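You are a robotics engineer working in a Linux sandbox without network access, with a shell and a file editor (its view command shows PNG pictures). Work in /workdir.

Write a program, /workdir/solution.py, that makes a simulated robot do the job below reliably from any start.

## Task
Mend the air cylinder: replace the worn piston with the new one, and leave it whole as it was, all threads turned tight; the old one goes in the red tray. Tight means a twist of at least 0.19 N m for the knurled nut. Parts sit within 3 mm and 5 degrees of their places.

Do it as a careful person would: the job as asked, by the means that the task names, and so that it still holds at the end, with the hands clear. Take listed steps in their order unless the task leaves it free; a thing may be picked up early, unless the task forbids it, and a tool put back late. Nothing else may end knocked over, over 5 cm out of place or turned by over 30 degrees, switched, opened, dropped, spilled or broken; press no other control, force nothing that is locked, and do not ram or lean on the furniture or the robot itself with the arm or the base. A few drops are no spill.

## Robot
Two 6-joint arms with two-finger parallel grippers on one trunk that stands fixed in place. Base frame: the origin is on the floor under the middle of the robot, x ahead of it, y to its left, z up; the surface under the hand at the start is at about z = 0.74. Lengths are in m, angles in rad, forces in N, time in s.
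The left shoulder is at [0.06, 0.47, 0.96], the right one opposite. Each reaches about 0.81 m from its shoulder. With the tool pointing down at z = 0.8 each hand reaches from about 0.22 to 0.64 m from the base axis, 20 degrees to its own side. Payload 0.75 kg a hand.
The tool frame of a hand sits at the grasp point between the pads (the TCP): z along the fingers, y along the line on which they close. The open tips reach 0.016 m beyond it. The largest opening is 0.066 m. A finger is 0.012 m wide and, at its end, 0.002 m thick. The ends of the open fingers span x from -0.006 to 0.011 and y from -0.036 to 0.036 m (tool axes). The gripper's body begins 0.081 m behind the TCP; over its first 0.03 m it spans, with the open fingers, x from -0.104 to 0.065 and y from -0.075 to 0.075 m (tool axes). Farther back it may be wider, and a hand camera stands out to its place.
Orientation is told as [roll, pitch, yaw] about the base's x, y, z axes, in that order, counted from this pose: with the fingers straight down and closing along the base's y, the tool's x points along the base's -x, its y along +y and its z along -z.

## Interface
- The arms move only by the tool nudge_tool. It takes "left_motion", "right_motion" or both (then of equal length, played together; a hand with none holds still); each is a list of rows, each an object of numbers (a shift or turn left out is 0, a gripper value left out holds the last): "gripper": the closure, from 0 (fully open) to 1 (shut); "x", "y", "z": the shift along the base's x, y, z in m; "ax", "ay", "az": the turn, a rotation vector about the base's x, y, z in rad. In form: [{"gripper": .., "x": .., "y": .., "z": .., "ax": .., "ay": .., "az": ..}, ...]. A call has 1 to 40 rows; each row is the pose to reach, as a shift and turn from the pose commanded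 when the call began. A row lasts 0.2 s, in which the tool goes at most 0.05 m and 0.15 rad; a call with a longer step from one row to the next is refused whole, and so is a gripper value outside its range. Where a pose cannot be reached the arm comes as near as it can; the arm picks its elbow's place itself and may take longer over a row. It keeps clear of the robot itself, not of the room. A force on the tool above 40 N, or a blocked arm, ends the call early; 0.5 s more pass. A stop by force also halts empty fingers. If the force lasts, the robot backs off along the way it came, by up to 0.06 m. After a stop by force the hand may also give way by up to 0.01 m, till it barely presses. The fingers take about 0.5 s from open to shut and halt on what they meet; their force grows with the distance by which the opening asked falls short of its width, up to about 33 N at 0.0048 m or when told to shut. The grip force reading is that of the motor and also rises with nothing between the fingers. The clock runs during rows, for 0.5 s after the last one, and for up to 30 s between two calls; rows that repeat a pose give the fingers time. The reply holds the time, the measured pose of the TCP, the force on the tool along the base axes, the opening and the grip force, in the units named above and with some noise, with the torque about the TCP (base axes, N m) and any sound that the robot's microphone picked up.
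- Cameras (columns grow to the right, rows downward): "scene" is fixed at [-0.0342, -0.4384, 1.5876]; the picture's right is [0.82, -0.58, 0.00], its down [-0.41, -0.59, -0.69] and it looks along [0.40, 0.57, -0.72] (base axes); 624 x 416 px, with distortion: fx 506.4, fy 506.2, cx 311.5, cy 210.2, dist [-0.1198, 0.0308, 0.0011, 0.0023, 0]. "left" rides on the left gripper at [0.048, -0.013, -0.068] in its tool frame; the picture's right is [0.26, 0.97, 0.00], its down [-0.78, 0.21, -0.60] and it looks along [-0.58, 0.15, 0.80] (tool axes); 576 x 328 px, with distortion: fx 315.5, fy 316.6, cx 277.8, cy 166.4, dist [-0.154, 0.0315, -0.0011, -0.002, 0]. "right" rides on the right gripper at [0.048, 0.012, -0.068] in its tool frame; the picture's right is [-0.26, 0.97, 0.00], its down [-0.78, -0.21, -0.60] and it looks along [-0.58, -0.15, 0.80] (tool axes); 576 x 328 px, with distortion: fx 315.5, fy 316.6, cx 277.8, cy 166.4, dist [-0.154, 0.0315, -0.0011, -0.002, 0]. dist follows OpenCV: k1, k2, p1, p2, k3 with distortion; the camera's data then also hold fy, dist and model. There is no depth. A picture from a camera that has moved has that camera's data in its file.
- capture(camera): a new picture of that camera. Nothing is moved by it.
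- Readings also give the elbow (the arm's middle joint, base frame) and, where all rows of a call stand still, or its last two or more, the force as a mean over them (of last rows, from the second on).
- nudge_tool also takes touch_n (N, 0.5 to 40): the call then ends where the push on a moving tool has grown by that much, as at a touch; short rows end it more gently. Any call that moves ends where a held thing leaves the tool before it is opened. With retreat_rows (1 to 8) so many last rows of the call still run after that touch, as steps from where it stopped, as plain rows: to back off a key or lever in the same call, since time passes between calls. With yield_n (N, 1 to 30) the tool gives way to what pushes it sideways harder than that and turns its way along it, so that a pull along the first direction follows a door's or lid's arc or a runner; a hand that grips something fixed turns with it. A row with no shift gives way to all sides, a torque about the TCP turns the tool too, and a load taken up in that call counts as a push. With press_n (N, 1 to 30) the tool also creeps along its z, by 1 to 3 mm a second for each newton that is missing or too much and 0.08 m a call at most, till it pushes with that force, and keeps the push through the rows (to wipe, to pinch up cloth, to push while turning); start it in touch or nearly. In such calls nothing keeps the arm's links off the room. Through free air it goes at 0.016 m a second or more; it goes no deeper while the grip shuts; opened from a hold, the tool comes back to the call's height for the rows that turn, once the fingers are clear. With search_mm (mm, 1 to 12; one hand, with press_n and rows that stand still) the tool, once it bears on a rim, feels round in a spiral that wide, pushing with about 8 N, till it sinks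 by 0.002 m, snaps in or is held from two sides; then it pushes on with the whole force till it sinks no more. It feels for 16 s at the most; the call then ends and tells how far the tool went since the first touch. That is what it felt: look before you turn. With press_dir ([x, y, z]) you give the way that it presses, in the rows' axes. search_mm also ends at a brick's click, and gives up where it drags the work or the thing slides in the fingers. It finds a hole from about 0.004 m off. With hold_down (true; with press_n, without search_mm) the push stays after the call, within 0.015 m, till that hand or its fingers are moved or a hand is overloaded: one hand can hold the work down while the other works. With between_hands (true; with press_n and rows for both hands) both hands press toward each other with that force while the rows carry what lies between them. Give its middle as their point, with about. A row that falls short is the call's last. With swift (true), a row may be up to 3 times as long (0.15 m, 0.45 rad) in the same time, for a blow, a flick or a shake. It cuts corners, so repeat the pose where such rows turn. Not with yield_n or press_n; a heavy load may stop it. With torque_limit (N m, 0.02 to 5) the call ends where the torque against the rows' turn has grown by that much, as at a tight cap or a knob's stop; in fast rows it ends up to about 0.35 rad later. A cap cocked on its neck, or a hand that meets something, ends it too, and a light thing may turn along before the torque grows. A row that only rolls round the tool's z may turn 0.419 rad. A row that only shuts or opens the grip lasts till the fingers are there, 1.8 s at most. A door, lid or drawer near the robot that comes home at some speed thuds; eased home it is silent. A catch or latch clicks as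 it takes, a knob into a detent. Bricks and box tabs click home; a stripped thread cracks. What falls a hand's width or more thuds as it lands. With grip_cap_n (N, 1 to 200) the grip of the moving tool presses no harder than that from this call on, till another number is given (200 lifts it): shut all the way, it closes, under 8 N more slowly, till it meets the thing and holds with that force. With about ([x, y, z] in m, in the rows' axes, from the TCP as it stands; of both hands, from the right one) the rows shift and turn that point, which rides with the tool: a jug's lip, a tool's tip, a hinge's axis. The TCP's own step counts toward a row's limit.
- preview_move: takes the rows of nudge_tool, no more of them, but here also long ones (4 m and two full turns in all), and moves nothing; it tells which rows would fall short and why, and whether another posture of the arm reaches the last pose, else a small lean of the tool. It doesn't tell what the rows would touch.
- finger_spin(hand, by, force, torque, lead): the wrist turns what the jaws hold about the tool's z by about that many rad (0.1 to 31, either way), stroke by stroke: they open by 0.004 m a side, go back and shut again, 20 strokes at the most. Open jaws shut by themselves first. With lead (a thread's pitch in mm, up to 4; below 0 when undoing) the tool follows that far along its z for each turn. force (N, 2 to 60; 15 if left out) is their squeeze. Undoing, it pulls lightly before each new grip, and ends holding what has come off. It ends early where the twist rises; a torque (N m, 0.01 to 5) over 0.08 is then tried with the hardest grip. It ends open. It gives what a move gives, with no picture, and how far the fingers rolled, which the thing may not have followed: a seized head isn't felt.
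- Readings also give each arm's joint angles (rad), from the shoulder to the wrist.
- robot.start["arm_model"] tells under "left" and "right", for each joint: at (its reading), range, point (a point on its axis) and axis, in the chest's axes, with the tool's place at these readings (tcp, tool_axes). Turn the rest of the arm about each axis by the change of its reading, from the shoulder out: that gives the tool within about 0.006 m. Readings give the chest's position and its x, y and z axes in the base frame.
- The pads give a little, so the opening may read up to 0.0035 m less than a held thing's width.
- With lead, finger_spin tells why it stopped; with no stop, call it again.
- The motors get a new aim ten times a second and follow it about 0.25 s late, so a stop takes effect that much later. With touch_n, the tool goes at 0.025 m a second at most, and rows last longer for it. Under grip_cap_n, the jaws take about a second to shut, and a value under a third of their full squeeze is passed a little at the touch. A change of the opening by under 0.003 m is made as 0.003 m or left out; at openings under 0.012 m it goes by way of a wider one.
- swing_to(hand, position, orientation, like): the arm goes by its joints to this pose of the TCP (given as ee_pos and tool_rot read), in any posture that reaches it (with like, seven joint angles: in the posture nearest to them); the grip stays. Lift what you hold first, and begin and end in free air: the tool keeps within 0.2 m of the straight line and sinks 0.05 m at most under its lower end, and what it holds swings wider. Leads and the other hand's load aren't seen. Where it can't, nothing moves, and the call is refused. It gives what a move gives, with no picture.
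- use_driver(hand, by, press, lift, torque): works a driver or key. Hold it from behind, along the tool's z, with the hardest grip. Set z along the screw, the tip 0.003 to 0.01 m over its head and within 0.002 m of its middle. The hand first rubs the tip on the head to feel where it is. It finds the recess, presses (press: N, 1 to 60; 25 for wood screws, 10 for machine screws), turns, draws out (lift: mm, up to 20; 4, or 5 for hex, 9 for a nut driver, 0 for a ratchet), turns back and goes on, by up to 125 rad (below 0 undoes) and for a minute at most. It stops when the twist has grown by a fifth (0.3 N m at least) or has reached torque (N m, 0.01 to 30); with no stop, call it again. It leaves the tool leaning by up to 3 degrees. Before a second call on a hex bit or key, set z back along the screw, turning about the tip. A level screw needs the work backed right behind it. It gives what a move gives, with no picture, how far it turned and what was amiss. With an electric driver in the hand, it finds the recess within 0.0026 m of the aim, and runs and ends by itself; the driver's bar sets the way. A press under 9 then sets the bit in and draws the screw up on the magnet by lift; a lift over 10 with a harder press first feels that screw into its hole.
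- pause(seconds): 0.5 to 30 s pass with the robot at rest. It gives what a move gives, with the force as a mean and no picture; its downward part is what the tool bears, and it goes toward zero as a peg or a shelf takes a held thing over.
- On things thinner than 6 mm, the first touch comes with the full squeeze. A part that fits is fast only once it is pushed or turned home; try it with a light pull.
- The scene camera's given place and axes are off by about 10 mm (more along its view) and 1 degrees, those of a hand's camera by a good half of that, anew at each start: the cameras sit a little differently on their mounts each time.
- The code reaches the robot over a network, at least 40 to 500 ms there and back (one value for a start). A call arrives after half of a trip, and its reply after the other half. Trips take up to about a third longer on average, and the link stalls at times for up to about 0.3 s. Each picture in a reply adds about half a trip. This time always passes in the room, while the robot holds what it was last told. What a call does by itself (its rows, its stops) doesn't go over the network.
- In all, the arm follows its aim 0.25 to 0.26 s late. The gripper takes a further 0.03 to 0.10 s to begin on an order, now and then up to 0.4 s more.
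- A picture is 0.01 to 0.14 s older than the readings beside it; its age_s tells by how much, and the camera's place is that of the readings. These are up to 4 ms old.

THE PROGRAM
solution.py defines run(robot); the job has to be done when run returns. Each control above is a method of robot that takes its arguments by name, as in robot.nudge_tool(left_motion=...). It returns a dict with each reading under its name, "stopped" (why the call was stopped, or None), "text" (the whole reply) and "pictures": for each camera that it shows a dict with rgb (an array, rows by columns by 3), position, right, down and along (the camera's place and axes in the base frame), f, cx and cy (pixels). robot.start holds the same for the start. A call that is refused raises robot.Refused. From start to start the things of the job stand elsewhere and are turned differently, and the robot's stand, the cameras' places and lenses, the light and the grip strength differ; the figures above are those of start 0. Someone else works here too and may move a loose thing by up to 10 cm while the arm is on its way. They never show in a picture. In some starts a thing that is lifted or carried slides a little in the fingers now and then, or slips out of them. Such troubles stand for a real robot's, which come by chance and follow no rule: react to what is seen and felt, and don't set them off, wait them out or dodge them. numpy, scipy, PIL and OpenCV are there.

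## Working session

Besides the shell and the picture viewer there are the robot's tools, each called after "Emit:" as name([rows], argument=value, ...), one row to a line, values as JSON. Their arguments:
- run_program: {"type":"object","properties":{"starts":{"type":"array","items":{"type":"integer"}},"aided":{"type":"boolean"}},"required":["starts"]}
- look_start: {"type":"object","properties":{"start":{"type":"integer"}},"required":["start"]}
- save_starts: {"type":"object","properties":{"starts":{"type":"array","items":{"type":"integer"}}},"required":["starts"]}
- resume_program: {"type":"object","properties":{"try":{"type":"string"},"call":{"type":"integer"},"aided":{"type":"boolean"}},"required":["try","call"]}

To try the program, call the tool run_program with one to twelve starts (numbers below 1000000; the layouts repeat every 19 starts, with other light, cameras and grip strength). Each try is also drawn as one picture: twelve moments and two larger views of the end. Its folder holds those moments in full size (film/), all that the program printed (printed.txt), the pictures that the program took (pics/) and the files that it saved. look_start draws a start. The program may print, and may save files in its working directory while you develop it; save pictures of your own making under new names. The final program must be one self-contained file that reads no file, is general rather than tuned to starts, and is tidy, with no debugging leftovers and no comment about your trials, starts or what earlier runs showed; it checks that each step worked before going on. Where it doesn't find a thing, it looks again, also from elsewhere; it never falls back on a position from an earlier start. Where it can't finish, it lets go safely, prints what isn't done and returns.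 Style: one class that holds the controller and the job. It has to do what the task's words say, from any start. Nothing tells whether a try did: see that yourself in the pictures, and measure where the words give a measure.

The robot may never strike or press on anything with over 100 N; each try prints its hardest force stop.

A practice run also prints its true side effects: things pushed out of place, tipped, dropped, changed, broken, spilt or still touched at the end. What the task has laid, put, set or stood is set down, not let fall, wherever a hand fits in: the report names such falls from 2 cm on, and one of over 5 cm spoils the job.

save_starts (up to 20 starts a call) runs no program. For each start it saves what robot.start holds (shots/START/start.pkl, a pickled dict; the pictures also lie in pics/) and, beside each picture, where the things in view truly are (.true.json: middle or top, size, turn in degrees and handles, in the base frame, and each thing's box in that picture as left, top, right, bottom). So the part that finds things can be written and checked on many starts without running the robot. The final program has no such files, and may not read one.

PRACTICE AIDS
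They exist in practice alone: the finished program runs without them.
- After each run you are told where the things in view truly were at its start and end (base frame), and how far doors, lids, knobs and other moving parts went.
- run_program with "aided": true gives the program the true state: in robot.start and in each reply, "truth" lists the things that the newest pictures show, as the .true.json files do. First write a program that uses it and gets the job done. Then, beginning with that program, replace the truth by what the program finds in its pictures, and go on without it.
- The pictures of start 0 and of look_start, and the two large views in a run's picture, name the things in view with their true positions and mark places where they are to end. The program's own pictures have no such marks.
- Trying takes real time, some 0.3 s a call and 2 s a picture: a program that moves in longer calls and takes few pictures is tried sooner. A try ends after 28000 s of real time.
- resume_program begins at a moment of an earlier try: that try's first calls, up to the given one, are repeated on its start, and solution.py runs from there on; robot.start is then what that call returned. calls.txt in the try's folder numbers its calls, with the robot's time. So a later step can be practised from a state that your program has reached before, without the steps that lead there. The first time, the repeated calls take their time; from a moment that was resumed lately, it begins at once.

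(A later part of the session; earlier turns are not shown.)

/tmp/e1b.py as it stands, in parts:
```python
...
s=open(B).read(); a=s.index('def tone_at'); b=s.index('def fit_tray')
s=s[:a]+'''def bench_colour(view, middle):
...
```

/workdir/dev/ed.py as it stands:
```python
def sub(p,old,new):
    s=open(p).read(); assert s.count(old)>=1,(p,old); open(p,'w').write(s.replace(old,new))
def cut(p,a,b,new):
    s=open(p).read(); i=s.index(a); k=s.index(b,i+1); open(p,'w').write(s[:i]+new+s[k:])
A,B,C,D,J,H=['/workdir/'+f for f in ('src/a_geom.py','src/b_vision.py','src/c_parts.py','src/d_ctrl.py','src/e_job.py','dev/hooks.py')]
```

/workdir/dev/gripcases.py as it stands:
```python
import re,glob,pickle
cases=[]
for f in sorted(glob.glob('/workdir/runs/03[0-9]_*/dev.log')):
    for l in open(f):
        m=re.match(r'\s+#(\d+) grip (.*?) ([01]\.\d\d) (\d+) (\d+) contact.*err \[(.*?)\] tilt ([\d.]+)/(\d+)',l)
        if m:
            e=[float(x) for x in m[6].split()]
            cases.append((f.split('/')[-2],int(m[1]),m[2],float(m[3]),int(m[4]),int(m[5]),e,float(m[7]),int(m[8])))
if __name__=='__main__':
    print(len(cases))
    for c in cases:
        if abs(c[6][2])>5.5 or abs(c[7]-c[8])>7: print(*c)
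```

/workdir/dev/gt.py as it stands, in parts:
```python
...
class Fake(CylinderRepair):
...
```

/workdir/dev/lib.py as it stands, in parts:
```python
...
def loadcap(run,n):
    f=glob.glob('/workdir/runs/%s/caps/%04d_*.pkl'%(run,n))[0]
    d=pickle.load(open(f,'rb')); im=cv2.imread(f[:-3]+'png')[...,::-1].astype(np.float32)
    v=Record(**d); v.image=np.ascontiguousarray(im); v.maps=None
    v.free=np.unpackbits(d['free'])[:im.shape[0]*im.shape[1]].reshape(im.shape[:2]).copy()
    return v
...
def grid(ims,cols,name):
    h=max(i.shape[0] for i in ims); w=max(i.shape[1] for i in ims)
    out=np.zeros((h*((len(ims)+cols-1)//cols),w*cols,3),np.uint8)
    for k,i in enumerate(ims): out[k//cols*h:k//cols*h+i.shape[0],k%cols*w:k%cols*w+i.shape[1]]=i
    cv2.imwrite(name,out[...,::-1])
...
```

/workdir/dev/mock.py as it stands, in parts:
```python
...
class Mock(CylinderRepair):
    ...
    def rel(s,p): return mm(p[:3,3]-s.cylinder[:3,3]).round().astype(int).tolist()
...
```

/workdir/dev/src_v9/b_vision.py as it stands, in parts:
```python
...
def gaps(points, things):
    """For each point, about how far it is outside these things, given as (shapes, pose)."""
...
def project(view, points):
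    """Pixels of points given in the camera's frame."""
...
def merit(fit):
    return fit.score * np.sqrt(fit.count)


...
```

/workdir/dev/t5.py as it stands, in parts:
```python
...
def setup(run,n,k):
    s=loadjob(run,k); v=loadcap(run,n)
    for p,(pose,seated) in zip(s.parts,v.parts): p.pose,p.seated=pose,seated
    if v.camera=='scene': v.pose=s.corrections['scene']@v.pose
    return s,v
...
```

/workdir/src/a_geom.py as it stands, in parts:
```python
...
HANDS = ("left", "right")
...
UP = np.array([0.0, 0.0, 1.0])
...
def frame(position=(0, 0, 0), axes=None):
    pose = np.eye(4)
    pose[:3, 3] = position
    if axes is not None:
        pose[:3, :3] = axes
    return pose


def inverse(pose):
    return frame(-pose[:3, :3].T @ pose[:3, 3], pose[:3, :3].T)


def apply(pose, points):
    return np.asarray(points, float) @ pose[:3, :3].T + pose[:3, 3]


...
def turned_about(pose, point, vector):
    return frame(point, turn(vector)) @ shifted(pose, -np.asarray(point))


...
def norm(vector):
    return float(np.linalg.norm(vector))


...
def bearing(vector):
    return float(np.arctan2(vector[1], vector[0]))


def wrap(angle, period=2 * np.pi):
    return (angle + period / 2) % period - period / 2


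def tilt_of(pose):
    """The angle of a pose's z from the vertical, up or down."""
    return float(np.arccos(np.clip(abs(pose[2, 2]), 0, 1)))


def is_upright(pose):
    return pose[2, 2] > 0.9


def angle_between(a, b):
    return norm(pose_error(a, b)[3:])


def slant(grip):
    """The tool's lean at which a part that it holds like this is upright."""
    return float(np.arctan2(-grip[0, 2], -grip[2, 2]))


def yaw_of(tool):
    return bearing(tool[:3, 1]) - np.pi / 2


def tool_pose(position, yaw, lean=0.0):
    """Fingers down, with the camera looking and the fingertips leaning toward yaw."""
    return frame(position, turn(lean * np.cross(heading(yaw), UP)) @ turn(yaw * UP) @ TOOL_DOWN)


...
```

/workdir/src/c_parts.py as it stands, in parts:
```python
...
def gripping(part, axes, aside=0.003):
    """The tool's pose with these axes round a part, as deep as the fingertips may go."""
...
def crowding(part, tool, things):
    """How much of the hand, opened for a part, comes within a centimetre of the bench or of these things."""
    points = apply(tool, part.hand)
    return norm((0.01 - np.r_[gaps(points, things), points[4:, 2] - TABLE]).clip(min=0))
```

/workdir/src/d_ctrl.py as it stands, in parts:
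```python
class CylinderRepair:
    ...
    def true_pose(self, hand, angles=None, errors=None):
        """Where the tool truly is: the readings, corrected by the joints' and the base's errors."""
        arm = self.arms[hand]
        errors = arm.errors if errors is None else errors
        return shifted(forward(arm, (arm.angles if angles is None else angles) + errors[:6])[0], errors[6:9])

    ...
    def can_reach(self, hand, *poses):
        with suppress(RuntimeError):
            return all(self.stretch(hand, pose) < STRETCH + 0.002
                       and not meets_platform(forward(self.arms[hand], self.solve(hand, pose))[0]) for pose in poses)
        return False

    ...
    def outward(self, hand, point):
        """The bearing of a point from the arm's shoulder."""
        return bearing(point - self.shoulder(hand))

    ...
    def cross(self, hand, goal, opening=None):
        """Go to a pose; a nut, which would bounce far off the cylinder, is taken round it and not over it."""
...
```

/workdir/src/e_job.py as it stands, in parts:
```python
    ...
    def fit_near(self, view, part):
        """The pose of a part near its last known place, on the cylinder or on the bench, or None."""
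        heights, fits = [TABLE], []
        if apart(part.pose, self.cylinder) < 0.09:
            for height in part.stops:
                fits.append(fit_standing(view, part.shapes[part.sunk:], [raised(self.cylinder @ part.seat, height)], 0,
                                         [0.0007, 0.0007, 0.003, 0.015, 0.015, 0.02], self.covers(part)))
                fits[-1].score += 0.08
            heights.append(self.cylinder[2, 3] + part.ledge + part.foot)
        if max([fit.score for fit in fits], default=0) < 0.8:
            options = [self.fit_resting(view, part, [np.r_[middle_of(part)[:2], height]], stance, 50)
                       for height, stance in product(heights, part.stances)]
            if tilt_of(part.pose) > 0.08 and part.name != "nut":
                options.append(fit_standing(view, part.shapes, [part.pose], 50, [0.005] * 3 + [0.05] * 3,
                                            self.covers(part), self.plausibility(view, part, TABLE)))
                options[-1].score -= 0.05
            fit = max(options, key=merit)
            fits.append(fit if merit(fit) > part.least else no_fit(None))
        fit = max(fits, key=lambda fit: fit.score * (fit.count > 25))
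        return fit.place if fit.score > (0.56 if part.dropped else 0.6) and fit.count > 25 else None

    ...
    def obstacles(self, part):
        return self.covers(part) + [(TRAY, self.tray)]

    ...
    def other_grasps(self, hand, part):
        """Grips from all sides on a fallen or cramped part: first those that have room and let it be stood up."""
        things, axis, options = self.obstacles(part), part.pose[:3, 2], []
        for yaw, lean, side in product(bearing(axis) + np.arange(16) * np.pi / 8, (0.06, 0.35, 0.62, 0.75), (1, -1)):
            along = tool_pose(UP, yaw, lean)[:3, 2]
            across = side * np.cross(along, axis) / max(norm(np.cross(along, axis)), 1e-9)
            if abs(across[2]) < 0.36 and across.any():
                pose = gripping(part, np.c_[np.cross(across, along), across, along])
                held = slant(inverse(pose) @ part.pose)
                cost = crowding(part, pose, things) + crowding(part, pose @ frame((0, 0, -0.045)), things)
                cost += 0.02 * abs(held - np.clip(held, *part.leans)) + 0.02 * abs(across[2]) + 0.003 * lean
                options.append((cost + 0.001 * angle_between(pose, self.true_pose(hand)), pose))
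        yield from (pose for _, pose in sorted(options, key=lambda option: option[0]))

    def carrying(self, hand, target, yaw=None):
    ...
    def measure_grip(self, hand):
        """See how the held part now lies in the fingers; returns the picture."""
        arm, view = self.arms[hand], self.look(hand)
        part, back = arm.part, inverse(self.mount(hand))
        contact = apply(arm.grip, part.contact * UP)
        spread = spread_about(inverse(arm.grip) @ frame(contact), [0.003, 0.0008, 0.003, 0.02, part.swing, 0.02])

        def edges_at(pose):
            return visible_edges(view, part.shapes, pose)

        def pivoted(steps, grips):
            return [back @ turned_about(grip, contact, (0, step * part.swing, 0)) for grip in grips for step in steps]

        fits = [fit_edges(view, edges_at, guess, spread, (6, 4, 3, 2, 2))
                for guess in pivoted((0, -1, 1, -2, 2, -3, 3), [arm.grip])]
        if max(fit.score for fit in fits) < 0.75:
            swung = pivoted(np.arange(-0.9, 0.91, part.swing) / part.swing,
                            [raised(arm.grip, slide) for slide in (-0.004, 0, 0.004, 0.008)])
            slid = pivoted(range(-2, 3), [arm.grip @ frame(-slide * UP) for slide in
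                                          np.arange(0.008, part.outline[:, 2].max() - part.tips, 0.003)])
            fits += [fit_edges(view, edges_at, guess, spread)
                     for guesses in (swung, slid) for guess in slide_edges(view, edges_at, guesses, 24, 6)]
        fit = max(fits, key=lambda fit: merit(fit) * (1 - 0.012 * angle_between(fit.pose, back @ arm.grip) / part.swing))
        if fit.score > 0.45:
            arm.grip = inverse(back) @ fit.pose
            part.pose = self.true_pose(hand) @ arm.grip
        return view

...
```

```bash
cd /workdir; tail -n 4 /tmp/reg.txt; for s in 3 10 17 7; do echo "-- $s"; grep "^!!" runs/036_start$s/dev.log | sed 's/ \+/ /g' | cut -c1-150; done; awk '/TOPPLED/{c=14} c-->0' runs/036_start17/dev.log | sed 's/ \+/ /g; s/\[(.*)\] //; s/ F \[.*//' | cut -c1-140 | head -30
```

```text
('032_start4', 126, 'nut') -4.9 0.1/178 0.75 44
('035_start145', 185, 'nut') -5.1 2.1/180 0.64 39
('035_start145', 191, 'nut') -4.9 0.1/179 0.65 39
784 [0.6887 0.7393 0.7    0.7   ] [2.3672 2.5148 2.3    2.8   ]
-- 3
!! TOPPLED worn piston [-17.3 299.9 -98. ] -1.0 err [3.7 0.9 0.5] tilt 0.0/0
!! RECOVER toppled | persist attempt pick
!! TOPPLED new piston [-30.5 332.7 -98. ] -0.3 err [4.5 0.7 0.5] tilt 0.0/0
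!! RECOVER toppled | persist attempt pick
-- 10
!! TOPPLED worn piston [ 14.8 -255.9 -98. ] 1.4 err [-1.2 1.1 0.5] tilt 0.0/0
!! RECOVER toppled | persist attempt pick
!! TOPPLED new piston [ 97.4 -236.9 -98. ] 2.3 err [-3.6 12.1 0.5] tilt 0.0/0
!! RECOVER toppled | persist attempt pick
-- 17
!! TOPPLED worn piston [ 54.6 -281.7 -98. ] -1.4 err [-1.4 -1.7 0.5] tilt 0.0/0
!! RECOVER toppled | persist attempt pick
!! TOPPLED new piston [ 49. -254.3 -98. ] 2.3 err [0. 5.7 0.5] tilt 0.0/0
!! RECOVER toppled | persist attempt pick
-- 7
!! NO TOPPLE
!! NO TOPPLE
!! TOPPLED worn piston [ 54.6 -281.7 -98. ] -1.4 err [-1.4 -1.7 0.5] tilt 0.0/0
!! RECOVER toppled | persist attempt pick
 #301 near worn piston [ 58.8 -280. -97.2] err [ 2.6 -0.2 1.3] tilt 0.2/0
 #301 located worn piston right lean 0.00 [ 54.6 -281.7 -98. ]
 #304 r rise 0.030 pos 0.1 0.3 29.6 | tilt 0.00 q7 -0.05 | lag -2 -4 0 3 1 -4 | F 1.1 -0.1 -4.8 Mz 0.0 | open 0.0154 32.9
 #305 grip worn piston 0.78 104 7 contact [ 2.9 -0.1 4.8] axis [ 0.001 -0.007] at [ 58.9 -280.1 -67.6] err [ 2.8 -0.4 0.9] tilt 0.3/0
 #307 set_down worn piston [ 27.3 -231.9 -98. ] clear 20.7
 #311 grip worn piston 0.78 104 7 contact [ 2.9 -0.1 4.9] axis [ 0.001 -0.006] at [ 26.5 -230.2 -63. ] err [2.6 0.4 0.5] tilt 0.4/0
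 #312 r release z=0.8 tip 0.01 pos 412.4 -277.9 843.7 | tilt 0.00 q7 -0.05 | lag -2 10 1 1 -3 -2 | F -1.5 0.1 0.8 Mz -0.01 | open 0.0154 33.
 #317 tray [ -5.2 240.6 -98. ] 120 [(array([-0.003, 0.238, -0.083]), -58.0)]
 #319 near worn piston [ 28.5 -230. -98.4] err [3.7 0.7 0.1] tilt 0.3/0
 #319 located worn piston right lean 0.00 [-82.7 128.1 -98. ]
 #321 tray [ -5.2 240.6 -98. ] 120 [(array([-0.003, 0.238, -0.083]), -58.0)]
 #324 r rise 0.030 pos -1.1 -0.5 28.8 | tilt 0.00 q7 -0.06 | lag 0 -3 -5 0 1 2 | F -0.8 -0.1 -4.9 Mz 0.01 | open 0.0154 33.4
!! TOPPLED new piston [ 49. -254.3 -98. ] 2.3 err [0. 5.7 0.5] tilt 0.0/0
!! RECOVER toppled | persist attempt pick
 #393 near new piston [ 52.1 -259.4 -98.4] err [3.1 0.6 0.1] tilt 0.1/0
 #393 located new piston right lean 0.00 [ 49. -254.3 -98. ]
 #396 r rise 0.030 pos 1.3 -0.7 29.1 | tilt 0.01 q7 -0.05 | lag 2 -7 2 1 0 3 | F -0.1 -0.2 -5.8 Mz -0.02 | open 0.0154 33.1
 #397 grip new piston 0.74 101 19 contact [ 3.3 -0.2 6.4] axis [-0.008 0. ] at [ 54. -260. -70.1] err [ 4.2 0.2 -1.6] tilt 0.2/0
 #399 set_down new piston [ 37.3 -231.9 -98. ] clear 18.7
 #403 grip new piston 0.68 93 19 contact [ 3.5 -0.2 6.1] axis [-0.007 -0.001] at [ 39.3 -231.2 -62.5] err [ 3.3 0.6 -1. ] tilt 0.1/0
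 #404 r release z=-0.8 tip 0.00 pos 423.9 -278.0 843.3 | tilt 0.01 q7 -0.05 | lag 0 4 4 1 -2 -1 | F -0.4 0.4 -1.7 Mz 0.0 | open 0.0154 33.1
 #409 near new piston [ 37.5 -231.8 -98.9] err [ 2.5 0.2 -0.4] tilt 0.1/0
 #409 located new piston right lean 0.00 home
 #412 r rise 0.030 pos -0.4 -0.0 29.0 | tilt 0.01 q7 -0.06 | lag 0 -5 -2 0 0 0 | F 0.3 1.2 -4.9 Mz 0.02 | open 0.0154 32.9
 #413 grip new piston 0.63 85 19 contact [ 2.9 -0.2 3.2] axis [0.004 0.002] at [ 37.3 -231.6 -69.2] err [3.3 0.4 0.3] tilt 0.0/0
 #417 grip new piston 0.71 96 19 contact [ 3.2 -0.2 5.4] axis [0.016 0.003] at [-1.4 -0.9 36.5] err [ 0.1 0.2 -3. ] tilt 0.9/0
```

```bash
cd /workdir; cat > /tmp/a.py <<'E'
exec(open('/workdir/dev/gt.py').read())
rng=np.random.default_rng(0); res=[]
for c in cases:
    if c[2]=='nut' and (c[8]>150 or (c[8]<20 and rng.random()<.12)):
        v=loadcap(c[0],c[1]); h=v.camera; g=v.grips[h]; out=[]
        for flip in (0,1):
            v.grips[h]=turned_about(g,apply(g,.0115*UP),(0,np.pi*flip,0)); s=Fake(v,'nut'); EF.clear(); s.measure_grip(h); f=max(EF,key=merit); out.append((f.score,f.count,merit(f)))
        wrong=abs(c[7]-c[8])>90
        res.append(out[1][2]/out[0][2])
        if c[8]>150 or res[-1]>.9: print(c[:2],c[7:],['%.2f/%d'%o[:2] for o in out],'%.2f'%res[-1],flush=True)
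print(len(res),np.percentile(res,(5,50,95)))
E
python3 /tmp/a.py; grep -h "near nut" runs/035_start145/dev.log runs/032_start4/dev.log | grep "/1[78][0-9]$" | sed 's/ \+/ /g' | cut -c1-230
```

```text
('030_start1', 123) (179.2, 180) ['0.57/41', '0.47/32'] 0.73
('030_start18', 559) (169.0, 180) ['0.54/39', '0.53/35'] 0.93
('032_start18', 164) (177.7, 179) ['0.59/43', '0.44/30'] 0.63
('032_start4', 119) (1.0, 180) ['0.66/39', '0.59/45'] 0.96
('032_start4', 126) (0.1, 178) ['0.75/44', '0.63/48'] 0.88
('032_start4', 393) (178.7, 179) ['0.86/64', '0.67/37'] 0.59
('034_start130', 244) (179.2, 179) ['0.65/49', '0.53/34'] 0.68
('035_start116', 523) (177.0, 180) ['0.58/42', '0.43/32'] 0.66
('035_start145', 185) (1.7, 180) ['0.64/39', '0.58/46'] 0.99
('035_start145', 191) (4.0, 179) ['0.65/39', '0.56/45'] 0.93
('035_start145', 206) (178.5, 180) ['0.64/48', '0.44/33'] 0.57
('035_start149', 207) (1.1, 0) ['0.62/33', '0.53/39'] 0.92
154 [0.4855 0.6256 0.821 ]
 #164 near nut [(0.0, 0), (0.0, 0), (0.0, 0), (0.0, 0), (0.0, 0), (0.0, 0), (0.0, 0), (0.0, 0), (0.0, 0), (0.0, 0), (0.0, 0), (0.0, 0), (0.0, 0)] None NONE err [ 17.6 -94.2 -3.5] tilt 0.0/180
 #168 near nut [(0.0, 0), (0.0, 0), (0.12, 14), (0.0, 0), (0.0, 0), (0.0, 0), (0.0, 0), (0.0, 0), (0.0, 0), (0.0, 0), (0.0, 0), (0.0, 0), (0.0, 0)] None NONE err [-30.3 -84.7 -3.5] tilt 0.0/180
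 #181 near nut [(0.85, 52), (0.48, 43), (0.35, 26), (0.4, 35), (0.36, 30), (0.38, 26), (0.62, 39), (0.47, 29), (0.37, 30), (0.66, 54), (0.0, 0), (0.0, 0), (0.0, 0)] [ 18.4 199. -98.8] err [-1.6 0. -4.3] tilt 0.1/180
 #196 near nut [(0.52, 32), (0.48, 43), (0.35, 29), (0.32, 27), (0.45, 38), (0.39, 28), (0.47, 30), (0.64, 40), (0.42, 30), (0.78, 65), (0.0, 0), (0.0, 0), (0.0, 0)] [ 23.6 288.4 -81.1] err [-2.4 0.4 0.4] tilt 179.9/180
 #200 near nut [(0.33, 25), (0.37, 26), (0.38, 32), (0.39, 33), (0.32, 21), (0.42, 26), (0.42, 33), (0.36, 28), (0.37, 24), (0.69, 54), (0.0, 0), (0.0, 0), (0.0, 0)] [ 23.9 288.3 -81.7] err [-2.1 0.3 -0.2] tilt 179.9/180
 #202 near nut [(0.42, 31), (0.31, 26), (0.33, 22), (0.36, 25), (0.35, 31), (0.35, 29), (0.4, 24), (0.35, 26), (0.31, 26), (0.71, 55), (0.0, 0), (0.0, 0), (0.0, 0)] [ 23.8 289. -81.1] err [-2.2 1. 0.4] tilt 179.8/180
 #104 near nut [(0.0, 0), (0.0, 0), (0.0, 0), (0.0, 0), (0.0, 0), (0.0, 0), (0.0, 0), (0.0, 0), (0.0, 0), (0.0, 0), (0.0, 0), (0.0, 0), (0.0, 0)] None NONE err [48.9 33. 0.5] tilt 0.0/180
 #111 near nut [(0.79, 49), (0.42, 36), (0.38, 29), (0.26, 32), (0.36, 30), (0.49, 34), (0.63, 41), (0.51, 32), (0.41, 33), (0.7, 58), (0.0, 0), (0.0, 0), (0.0, 0)] [ -91.2 -123.9 -101.2] err [-3.2 1.1 -2.7] tilt 0.1/180
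 #134 near nut [(0.76, 47), (0.34, 25), (0.35, 27), (0.25, 21), (0.37, 31), (0.41, 29), (0.56, 35), (0.45, 29), (0.37, 31), (0.64, 53), (0.0, 0), (0.0, 0), (0.0, 0)] [ -73.5 -126.2 -101.3] err [-2.5 0.8 -2.8] tilt 0.1/180
 #384 near nut [(0.71, 44), (0.34, 25), (0.36, 28), (0.32, 29), (0.37, 30), (0.39, 28), (0.53, 33), (0.45, 28), (0.39, 30), (0.65, 54), (0.0, 0), (0.0, 0), (0.0, 0)] [ -74. -127. -80.6] err [-3. 0.1 0.9] tilt 179.9/180
 #389 near nut [(0.71, 44), (0.4, 33), (0.33, 27), (0.38, 30), (0.41, 35), (0.34, 26), (0.55, 35), (0.48, 30), (0.43, 30), (0.72, 59), (0.0, 0), (0.0, 0), (0.0, 0)] [ -74.1 -126.8 -80. ] err [-3.1 0.3 1.5] tilt 179.8/180
```

```bash
cd /workdir; cat > /tmp/a.py <<'E'
exec(open('/workdir/dev/lib.py').read())
import re
U=[];F=[]
for f in sorted(glob.glob('/workdir/runs/03[0-9]_*/dev.log')):
    for l in open(f):
        m=re.match(r' #(\d+) near nut (\[\(.*\)\]) \[(.*?)\] err \[(.*?)\] tilt ([\d.]+)/(\d+)',l)
        if m:
            fits=eval(m[2]); z=float(m[3].split()[2])
            if len(fits)==13 or len(fits)==10:
                me=[a*b**.5 for a,b in fits]; r=(f.split('/')[-2],int(m[1]),fits[0],fits[9],round(me[9]/max(me[0],.01),2),z,m[5],m[6])
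                if int(m[6])<5 and float(m[5])<5: U.append(r)
                elif int(m[6])>170: F.append(r)
print(len(U),np.percentile([r[4] for r in U],(5,50,95,99,100)),np.percentile([r[2][0] for r in U],(0,1,5,50)))
for r in sorted(U,key=lambda r:-r[4])[:6]+F: print(*r)
ims=[]
for r in [x for x in F if x[4]<1.15][:6]+sorted(U,key=lambda r:-r[4])[:6]:
    v=loadcap(r[0],r[1]); P=min((p for p,_ in v.parts[:4] if p[2,3]<.8),key=lambda p:norm(p[:2,3]-v.tool[:2,3])); c=project(v,apply(inverse(v.pose),apply(P,(0,0,.0085)))).astype(int)
    im=np.pad(v.image,((60,60),(60,60),(0,0)))[c[1]+20:c[1]+100,c[0]+20:c[0]+100]
    ims.append(cv2.resize((255*(im.clip(0,255)/255)**.5).astype(np.uint8),(200,200),interpolation=cv2.INTER_CUBIC))
grid(ims,6,'/tmp/o.png')
E
python3 /tmp/a.py
```

```text
456 [0.21   0.34   0.47   0.5545 0.6   ] [0.67 0.75 0.79 0.87]
032_start1 542 (0.85, 52) (0.55, 45) 0.6 -99.5 0.0 0
033_start103 550 (0.85, 53) (0.54, 45) 0.59 -99.0 0.1 0
031_start3 160 (0.82, 51) (0.51, 42) 0.56 -98.7 0.0 0
032_start0 399 (0.93, 57) (0.57, 47) 0.56 -99.3 0.1 0
032_start1 254 (0.85, 52) (0.52, 43) 0.56 -99.3 0.0 0
032_start1 159 (0.84, 52) (0.51, 42) 0.55 -99.2 0.0 0
032_start18 156 (0.56, 35) (0.63, 51) 1.36 -80.6 180.0 180
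032_start18 160 (0.32, 24) (0.74, 58) 3.59 -80.6 179.8 180
032_start4 111 (0.79, 49) (0.7, 58) 0.96 -101.2 0.1 180
032_start4 134 (0.76, 47) (0.64, 53) 0.89 -101.3 0.1 180
032_start4 384 (0.71, 44) (0.65, 54) 1.01 -80.6 179.9 180
032_start4 389 (0.71, 44) (0.72, 59) 1.17 -80.0 179.8 180
034_start130 226 (0.45, 28) (0.65, 53) 1.99 -80.9 179.9 180
034_start130 236 (0.47, 29) (0.65, 53) 1.87 -80.9 179.9 180
034_start130 240 (0.5, 35) (0.68, 52) 1.66 -80.9 179.9 180
034_start130 258 (0.33, 27) (0.67, 56) 2.92 -81.1 179.9 180
034_start130 279 (0.52, 32) (0.78, 64) 2.12 -80.5 179.9 180
034_start130 289 (0.38, 28) (0.77, 59) 2.94 -81.1 179.8 180
034_start130 307 (0.5, 31) (0.63, 52) 1.63 -80.1 179.8 180
034_start130 312 (0.49, 30) (0.67, 55) 1.85 -81.0 179.9 180
034_start130 326 (0.44, 28) (0.62, 57) 2.01 -80.8 179.9 180
034_start130 343 (0.44, 30) (0.57, 53) 1.72 -80.7 179.9 180
034_start130 349 (0.28, 22) (0.67, 55) 3.78 -81.0 179.8 180
034_start130 365 (0.5, 34) (0.62, 57) 1.61 -80.1 179.7 180
034_start130 373 (0.46, 32) (0.63, 59) 1.86 -80.2 179.8 180
034_start130 381 (0.49, 33) (0.61, 56) 1.62 -80.1 179.8 180
034_start130 389 (0.53, 37) (0.6, 56) 1.39 -80.0 179.7 180
034_start130 397 (0.5, 35) (0.58, 55) 1.45 -79.8 179.8 180
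034_start130 401 (0.35, 23) (0.61, 51) 2.6 -81.4 179.9 180
034_start130 413 (0.48, 30) (0.65, 53) 1.8 -80.9 180.0 180
034_start130 425 (0.48, 29) (0.65, 53) 1.83 -80.9 179.8 180
034_start130 430 (0.35, 27) (0.71, 55) 2.9 -81.0 179.8 180
034_start130 444 (0.47, 30) (0.6, 49) 1.63 -80.8 180.0 180
035_start116 514 (0.71, 44) (0.65, 54) 1.01 -80.3 179.9 180
035_start116 519 (0.52, 37) (0.67, 52) 1.53 -80.4 179.8 180
035_start145 181 (0.85, 52) (0.66, 54) 0.79 -98.8 0.1 180
035_start145 196 (0.52, 32) (0.78, 65) 2.14 -81.1 179.9 180
035_start145 200 (0.33, 25) (0.69, 54) 3.07 -81.7 179.9 180
035_start145 202 (0.42, 31) (0.71, 55) 2.25 -81.1 179.8 180
```

View /tmp/o.png

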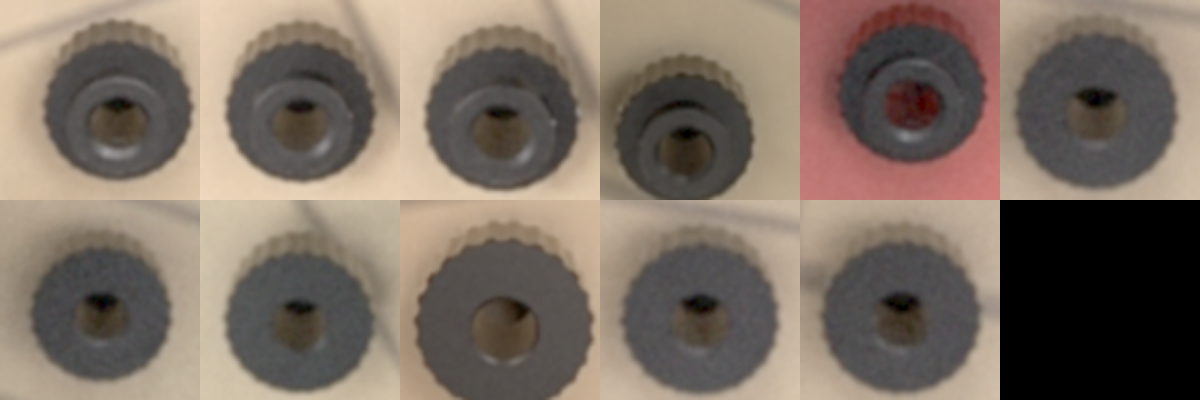

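```bash
cd /workdir; cat > /tmp/e.py <<'E'
exec(open('/workdir/dev/ed.py').read())
sub(J,'''            fit = max(options, key=merit)
            fits.append(''','''            fit = max(options, key=merit)
            if is_upright(fit.place):       # a nut on its top looks much like an upright one, but not the reverse
                fit = max(options, key=lambda fit: merit(fit) * (1.42 if fit.place[2, 2] < -0.9 else 1))
            fits.append(''')
sub(J,'''        fit = max(fits, key=lambda fit: merit(fit) * (1 - 0.012 * angle_between(fit.pose, back @ arm.grip) / part.swing))
''','''        believed = back @ arm.grip
        fit = max(fits, key=lambda fit: merit(fit) * (1 - 0.012 * angle_between(fit.pose, believed) / part.swing))
''')
E
python3 /tmp/e.py; cat > /tmp/a.py <<'E'
exec(open('/workdir/dev/t5.py').read())
for run,n in (('032_start4',111),('032_start4',134),('035_start145',181),('032_start1',542),('033_start103',550),('035_start116',545)):
    s,v=setup(run,n,1); p=min((p for p in s.nuts if p.pose[2,3]<.8),key=lambda p:norm(p.pose[:2,3]-v.tool[:2,3])); FITS.clear()
    r=s.fit_near(v,p); print(run,n,None if r is None else round(np.degrees(np.arccos(r[2,2]))),FITS[0],FITS[9])
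E
python3 /tmp/a.py; awk 'length>120' src/*.py; python3 - <<'E'
import re,glob
# lying nuts: was the collar's end judged rightly?  (next upright/inverted look after a lying look)
for f in sorted(glob.glob('/workdir/runs/03[0-9]_*/dev.log')):
    seq=[]
    for l in open(f):
        m=re.match(r' +#(\d+) (near|grip) nut .* err \[(.*?)\] tilt ([\d.]+)/(\d+)',l)
        if m and 'NONE' not in l and (float(m[4])>30 or int(m[5])>30): seq.append('%s%s:%d/%s'%(m[2][0],m[1],round(float(m[4])),m[5]))
    if seq: print(f.split('/')[-2],' '.join(seq[:14]))
E
```

```text
032_start4 111 180 (np.float64(0.79), 49, 1.0) (np.float64(0.69), 57, 0.93)
032_start4 134 180 (np.float64(0.74), 46, 1.0) (np.float64(0.65), 54, 0.87)
035_start145 181 180 (np.float64(0.84), 51, 1.0) (np.float64(0.66), 54, 0.86)
032_start1 542 0 (np.float64(0.85), 52, 1.0) (np.float64(0.54), 44, 0.9)
033_start103 550 0 (np.float64(0.85), 53, 1.0) (np.float64(0.54), 45, 0.91)
035_start116 545 90 (np.float64(0.36), 25, 0.78) (np.float64(0.32), 29, 0.58)
030_start1 n117:180/180 n119:180/180 g123:179/180 n320:90/90 n338:90/90 n343:90/90 g347:89/90
030_start18 n549:180/180 n555:180/180 g559:169/180 g566:100/101 n574:90/90 g578:89/90
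031_start11 n1049:52/0
032_start0 n278:46/45 n297:45/45 n338:46/45 n352:47/45 n357:45/45 g361:44/45
032_start18 n156:180/180 n160:180/180 g164:178/179 g170:99/101 n178:90/90 g182:88/90
032_start4 n111:0/180 g119:1/180 g126:0/178 n134:0/180 n384:180/180 n389:180/180 g393:179/179 g399:103/102 n407:90/90 g411:88/90
034_start114 n527:90/90 n536:90/90 g540:90/90
034_start116 n467:90/90 n472:90/90 g476:89/90
034_start130 n226:180/180 n236:180/180 n240:180/180 g244:179/179 g251:141/143 n258:180/180 n279:180/180 n289:180/180 n307:180/180 n312:180/180 n326:180/180 n343:180/180 n349:180/180 n365:180/180
035_start116 n514:180/180 n519:180/180 g523:177/180 g530:102/102 n545:90/90 n557:90/90 g561:90/90 n575:90/90 g579:75/90
035_start145 n181:0/180 g185:2/180 g191:4/179 n196:180/180 n200:180/180 n202:180/180 g206:178/180
```

```bash
cd /workdir; cat > /tmp/a.py <<'E'
exec(open('/workdir/dev/mock.py').read())
def load(seed):
    s=Mock.__new__(Mock); vars(s).update(pickle.load(open('/tmp/fail%d.pkl'%seed,'rb'))); return s
if __name__=='__main__':
  for seed in (1007,1013,1019,1079,1060):
    s=load(seed); nut=[n for n in s.nuts if n.dropped][0]; things=s.obstacles(nut)
    print(seed,s.rel(nut.pose),nut.pose[:3,2].round(2),s.cylinder[:2,3].round(3))
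    for h in HANDS:
        s.arms[h].setbacks=0; out=[]
        for p in s.other_grasps(h,nut):
            g=gaps(apply(p,nut.hand[4:]),things).min(); g0=gaps(apply(p,nut.hand),things).min()
            if g>-.004: out.append('%d/%d y%.1f t%.1f %s'%(g*1e3,g0*1e3,wrap(yaw_of(p)-s.outward(h,p[:3,3])),tilt_of(p),'R' if s.can_reach(h,p) else '-'))
        print('  ',h,len(out),out[:7])
E
cp /tmp/a.py /tmp/ff.py; python3 /tmp/a.py
```

```text
1007 [-78, -25, -81] [-0.  0. -1.] [ 0.332 -0.016]
   left 31 ['19/12 y1.1 t0.7 -', '13/9 y1.5 t0.7 -', '13/12 y-2.0 t0.6 -', '12/8 y-1.6 t0.6 -', '17/12 y1.1 t0.6 -', '13/6 y0.7 t0.8 -', '13/9 y1.5 t0.6 -']
   right 31 ['19/12 y-1.3 t0.7 -', '13/9 y-0.9 t0.7 -', '13/12 y1.9 t0.6 -', '17/12 y-1.3 t0.6 -', '13/9 y-0.9 t0.6 -', '12/8 y2.3 t0.6 -', '13/6 y-1.7 t0.8 -']
1013 [-14, 83, -86] [-0.94  0.35  0.  ] [ 0.429 -0.002]
   left 16 ['-2/-2 y0.5 t0.8 R', '0/0 y0.5 t0.4 R', '0/0 y0.5 t0.4 R', '-1/-2 y0.5 t0.6 R', '-1/-1 y-2.6 t0.4 R', '0/-2 y-2.6 t0.8 R', '-1/-1 y0.5 t0.4 R']
   right 16 ['-2/-2 y-1.4 t0.8 R', '0/0 y-1.4 t0.4 -', '0/0 y-1.4 t0.4 -', '-1/-1 y1.8 t0.4 -', '-1/-2 y-1.4 t0.6 -', '0/-2 y1.7 t0.8 -', '-2/-2 y-1.4 t0.8 -']
1019 [90, 50, -86] [-0.85  0.53  0.  ] [ 0.478 -0.109]
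   left 25 ['6/6 y-2.9 t0.4 -', '0/0 y-2.9 t0.4 -', '3/3 y-2.9 t0.4 -', '5/5 y-2.9 t0.6 -', '-1/-1 y0.2 t0.4 -', '0/0 y-2.9 t0.4 -', '4/4 y0.2 t0.4 -']
   right 25 ['6/6 y1.9 t0.4 -', '0/0 y1.9 t0.4 -', '3/3 y1.9 t0.4 -', '5/5 y1.9 t0.6 -', '0/0 y1.9 t0.4 -', '12/5 y1.9 t0.8 -', '0/0 y1.9 t0.4 -']
1079 [5, 87, -86] [-0.9   0.44  0.  ] [ 0.414 -0.093]
   left 16 ['-2/-2 y0.5 t0.4 R', '-1/-1 y-2.7 t0.4 R', '-2/-2 y0.5 t0.4 -', '-2/-2 y-2.7 t0.4 R', '-2/-2 y-2.7 t0.6 R', '-2/-2 y-2.7 t0.4 -', '-1/-1 y-2.7 t0.8 R']
   right 16 ['-2/-2 y-1.3 t0.4 -', '-1/-1 y1.8 t0.4 -', '-2/-2 y-1.3 t0.4 -', '-2/-2 y1.8 t0.4 -', '-2/-2 y1.8 t0.6 -', '-2/-2 y1.8 t0.4 -', '-1/-1 y1.8 t0.8 -']
1060 [1, 90, -81] [ 0. -0. -1.] [ 0.414 -0.093]
   left 37 ['7/0 y-1.5 t0.6 -', '2/0 y1.7 t0.6 -', '-1/-1 y-1.1 t0.4 R', '1/0 y-1.5 t0.8 -', '-1/-1 y-1.1 t0.6 R', '0/0 y2.1 t0.6 R', '0/0 y-1.5 t0.4 -']
   right 37 ['7/0 y3.0 t0.6 -', '2/0 y-0.1 t0.6 -', '0/0 y0.3 t0.6 -', '-1/-1 y-2.9 t0.4 -', '1/0 y3.0 t0.8 -', '-1/-1 y-2.9 t0.6 -', '-3/-3 y0.3 t0.4 -']
```

```bash
cd /workdir; cat > /tmp/e.py <<'E'
exec(open('/workdir/dev/ed.py').read())
cut(J,'''        things, axis, options = self.obstacles(part), part.pose[:3, 2], []''','''        yield from (pose''','''        things, axis, options = self.obstacles(part), part.pose[:3, 2], []
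        normals = [axis] + [np.cross(axis, UP)] * (part.name == "nut" and tilt_of(part.pose) > 1.4)
        for normal, yaw, lean, side in product(normals, np.arange(16) * np.pi / 8, (0.06, 0.35, 0.62, 0.75), (1, -1)):
            along = tool_pose(UP, bearing(axis) + yaw, lean)[:3, 2]
            across = side * np.cross(along, normal) / max(norm(np.cross(along, normal)), 1e-9)
            if abs(across[2]) < 0.36 and across.any():
                pose = gripping(part, np.c_[np.cross(across, along), across, along])
                held = slant(inverse(pose) @ part.pose)
                cost = crowding(part, pose, things) + crowding(part, pose @ frame((0, 0, -0.045)), things)
                cost += 0.02 * abs(held - np.clip(held, *part.leans)) + 0.02 * abs(across[2]) + 0.003 * lean
                options.append((cost + abs(across @ axis) + 0.001 * angle_between(pose, self.true_pose(hand)), pose))
''')
E
python3 /tmp/e.py; cat > /tmp/a.py <<'E'
exec(open('/tmp/ff.py').read().split("if __name__")[0])
for seed in (1007,1013,1019,1079,1060):
    s=load(seed); nut=[n for n in s.nuts if n.dropped][0]; things=s.obstacles(nut)
    print(seed,s.rel(nut.pose),nut.pose[:3,2].round(2),s.cylinder[:2,3].round(3))
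    for h in HANDS:
        s.arms[h].setbacks=0; out=[]
        for p in s.other_grasps(h,nut):
            g=gaps(apply(p,nut.hand[4:]),things).min(); g0=gaps(apply(p,nut.hand),things).min()
            if g>0 and s.can_reach(h,p): out.append('%d/%d y%.1f t%.1f %s'%(g*1e3,g0*1e3,wrap(yaw_of(p)-s.outward(h,p[:3,3])),tilt_of(p),'A'*int(abs(p[:3,1]@nut.pose[:3,2])>.5)))
        print('  ',h,len(out),out[:7])
E
python3 /tmp/a.py
```

```text
1007 [-78, -25, -81] [-0.  0. -1.] [ 0.332 -0.016]
   left 0 []
   right 0 []
1013 [-14, 83, -86] [-0.94  0.35  0.  ] [ 0.429 -0.002]
   left 4 ['0/0 y0.5 t0.4 ', '0/-2 y-2.6 t0.8 ', '0/0 y-1.1 t0.4 A', '1/0 y-1.1 t0.6 A']
   right 0 []
1019 [90, 50, -86] [-0.85  0.53  0.  ] [ 0.478 -0.109]
   left 0 []
   right 0 []
1079 [5, 87, -86] [-0.9   0.44  0.  ] [ 0.414 -0.093]
   left 1 ['1/1 y-1.1 t0.4 A']
   right 0 []
1060 [1, 90, -81] [ 0. -0. -1.] [ 0.414 -0.093]
   left 0 []
   right 0 []
```

```bash
cd /workdir; python3 - <<'E'
exec(open('/workdir/dev/ed.py').read())
old=open('/workdir/dev/src_v9/e_job.py').read()
a='''        things, axis, options = self.obstacles(part), part.pose[:3, 2], []'''; b='''        yield from (pose'''
i=old.index(a); cut(J,a,b,old[i:old.index(b,i)])
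E
diff dev/src_v9/e_job.py src/e_job.py | grep -c '^[<>]'; dev/build.sh dev/full.py
```

```text
47
```

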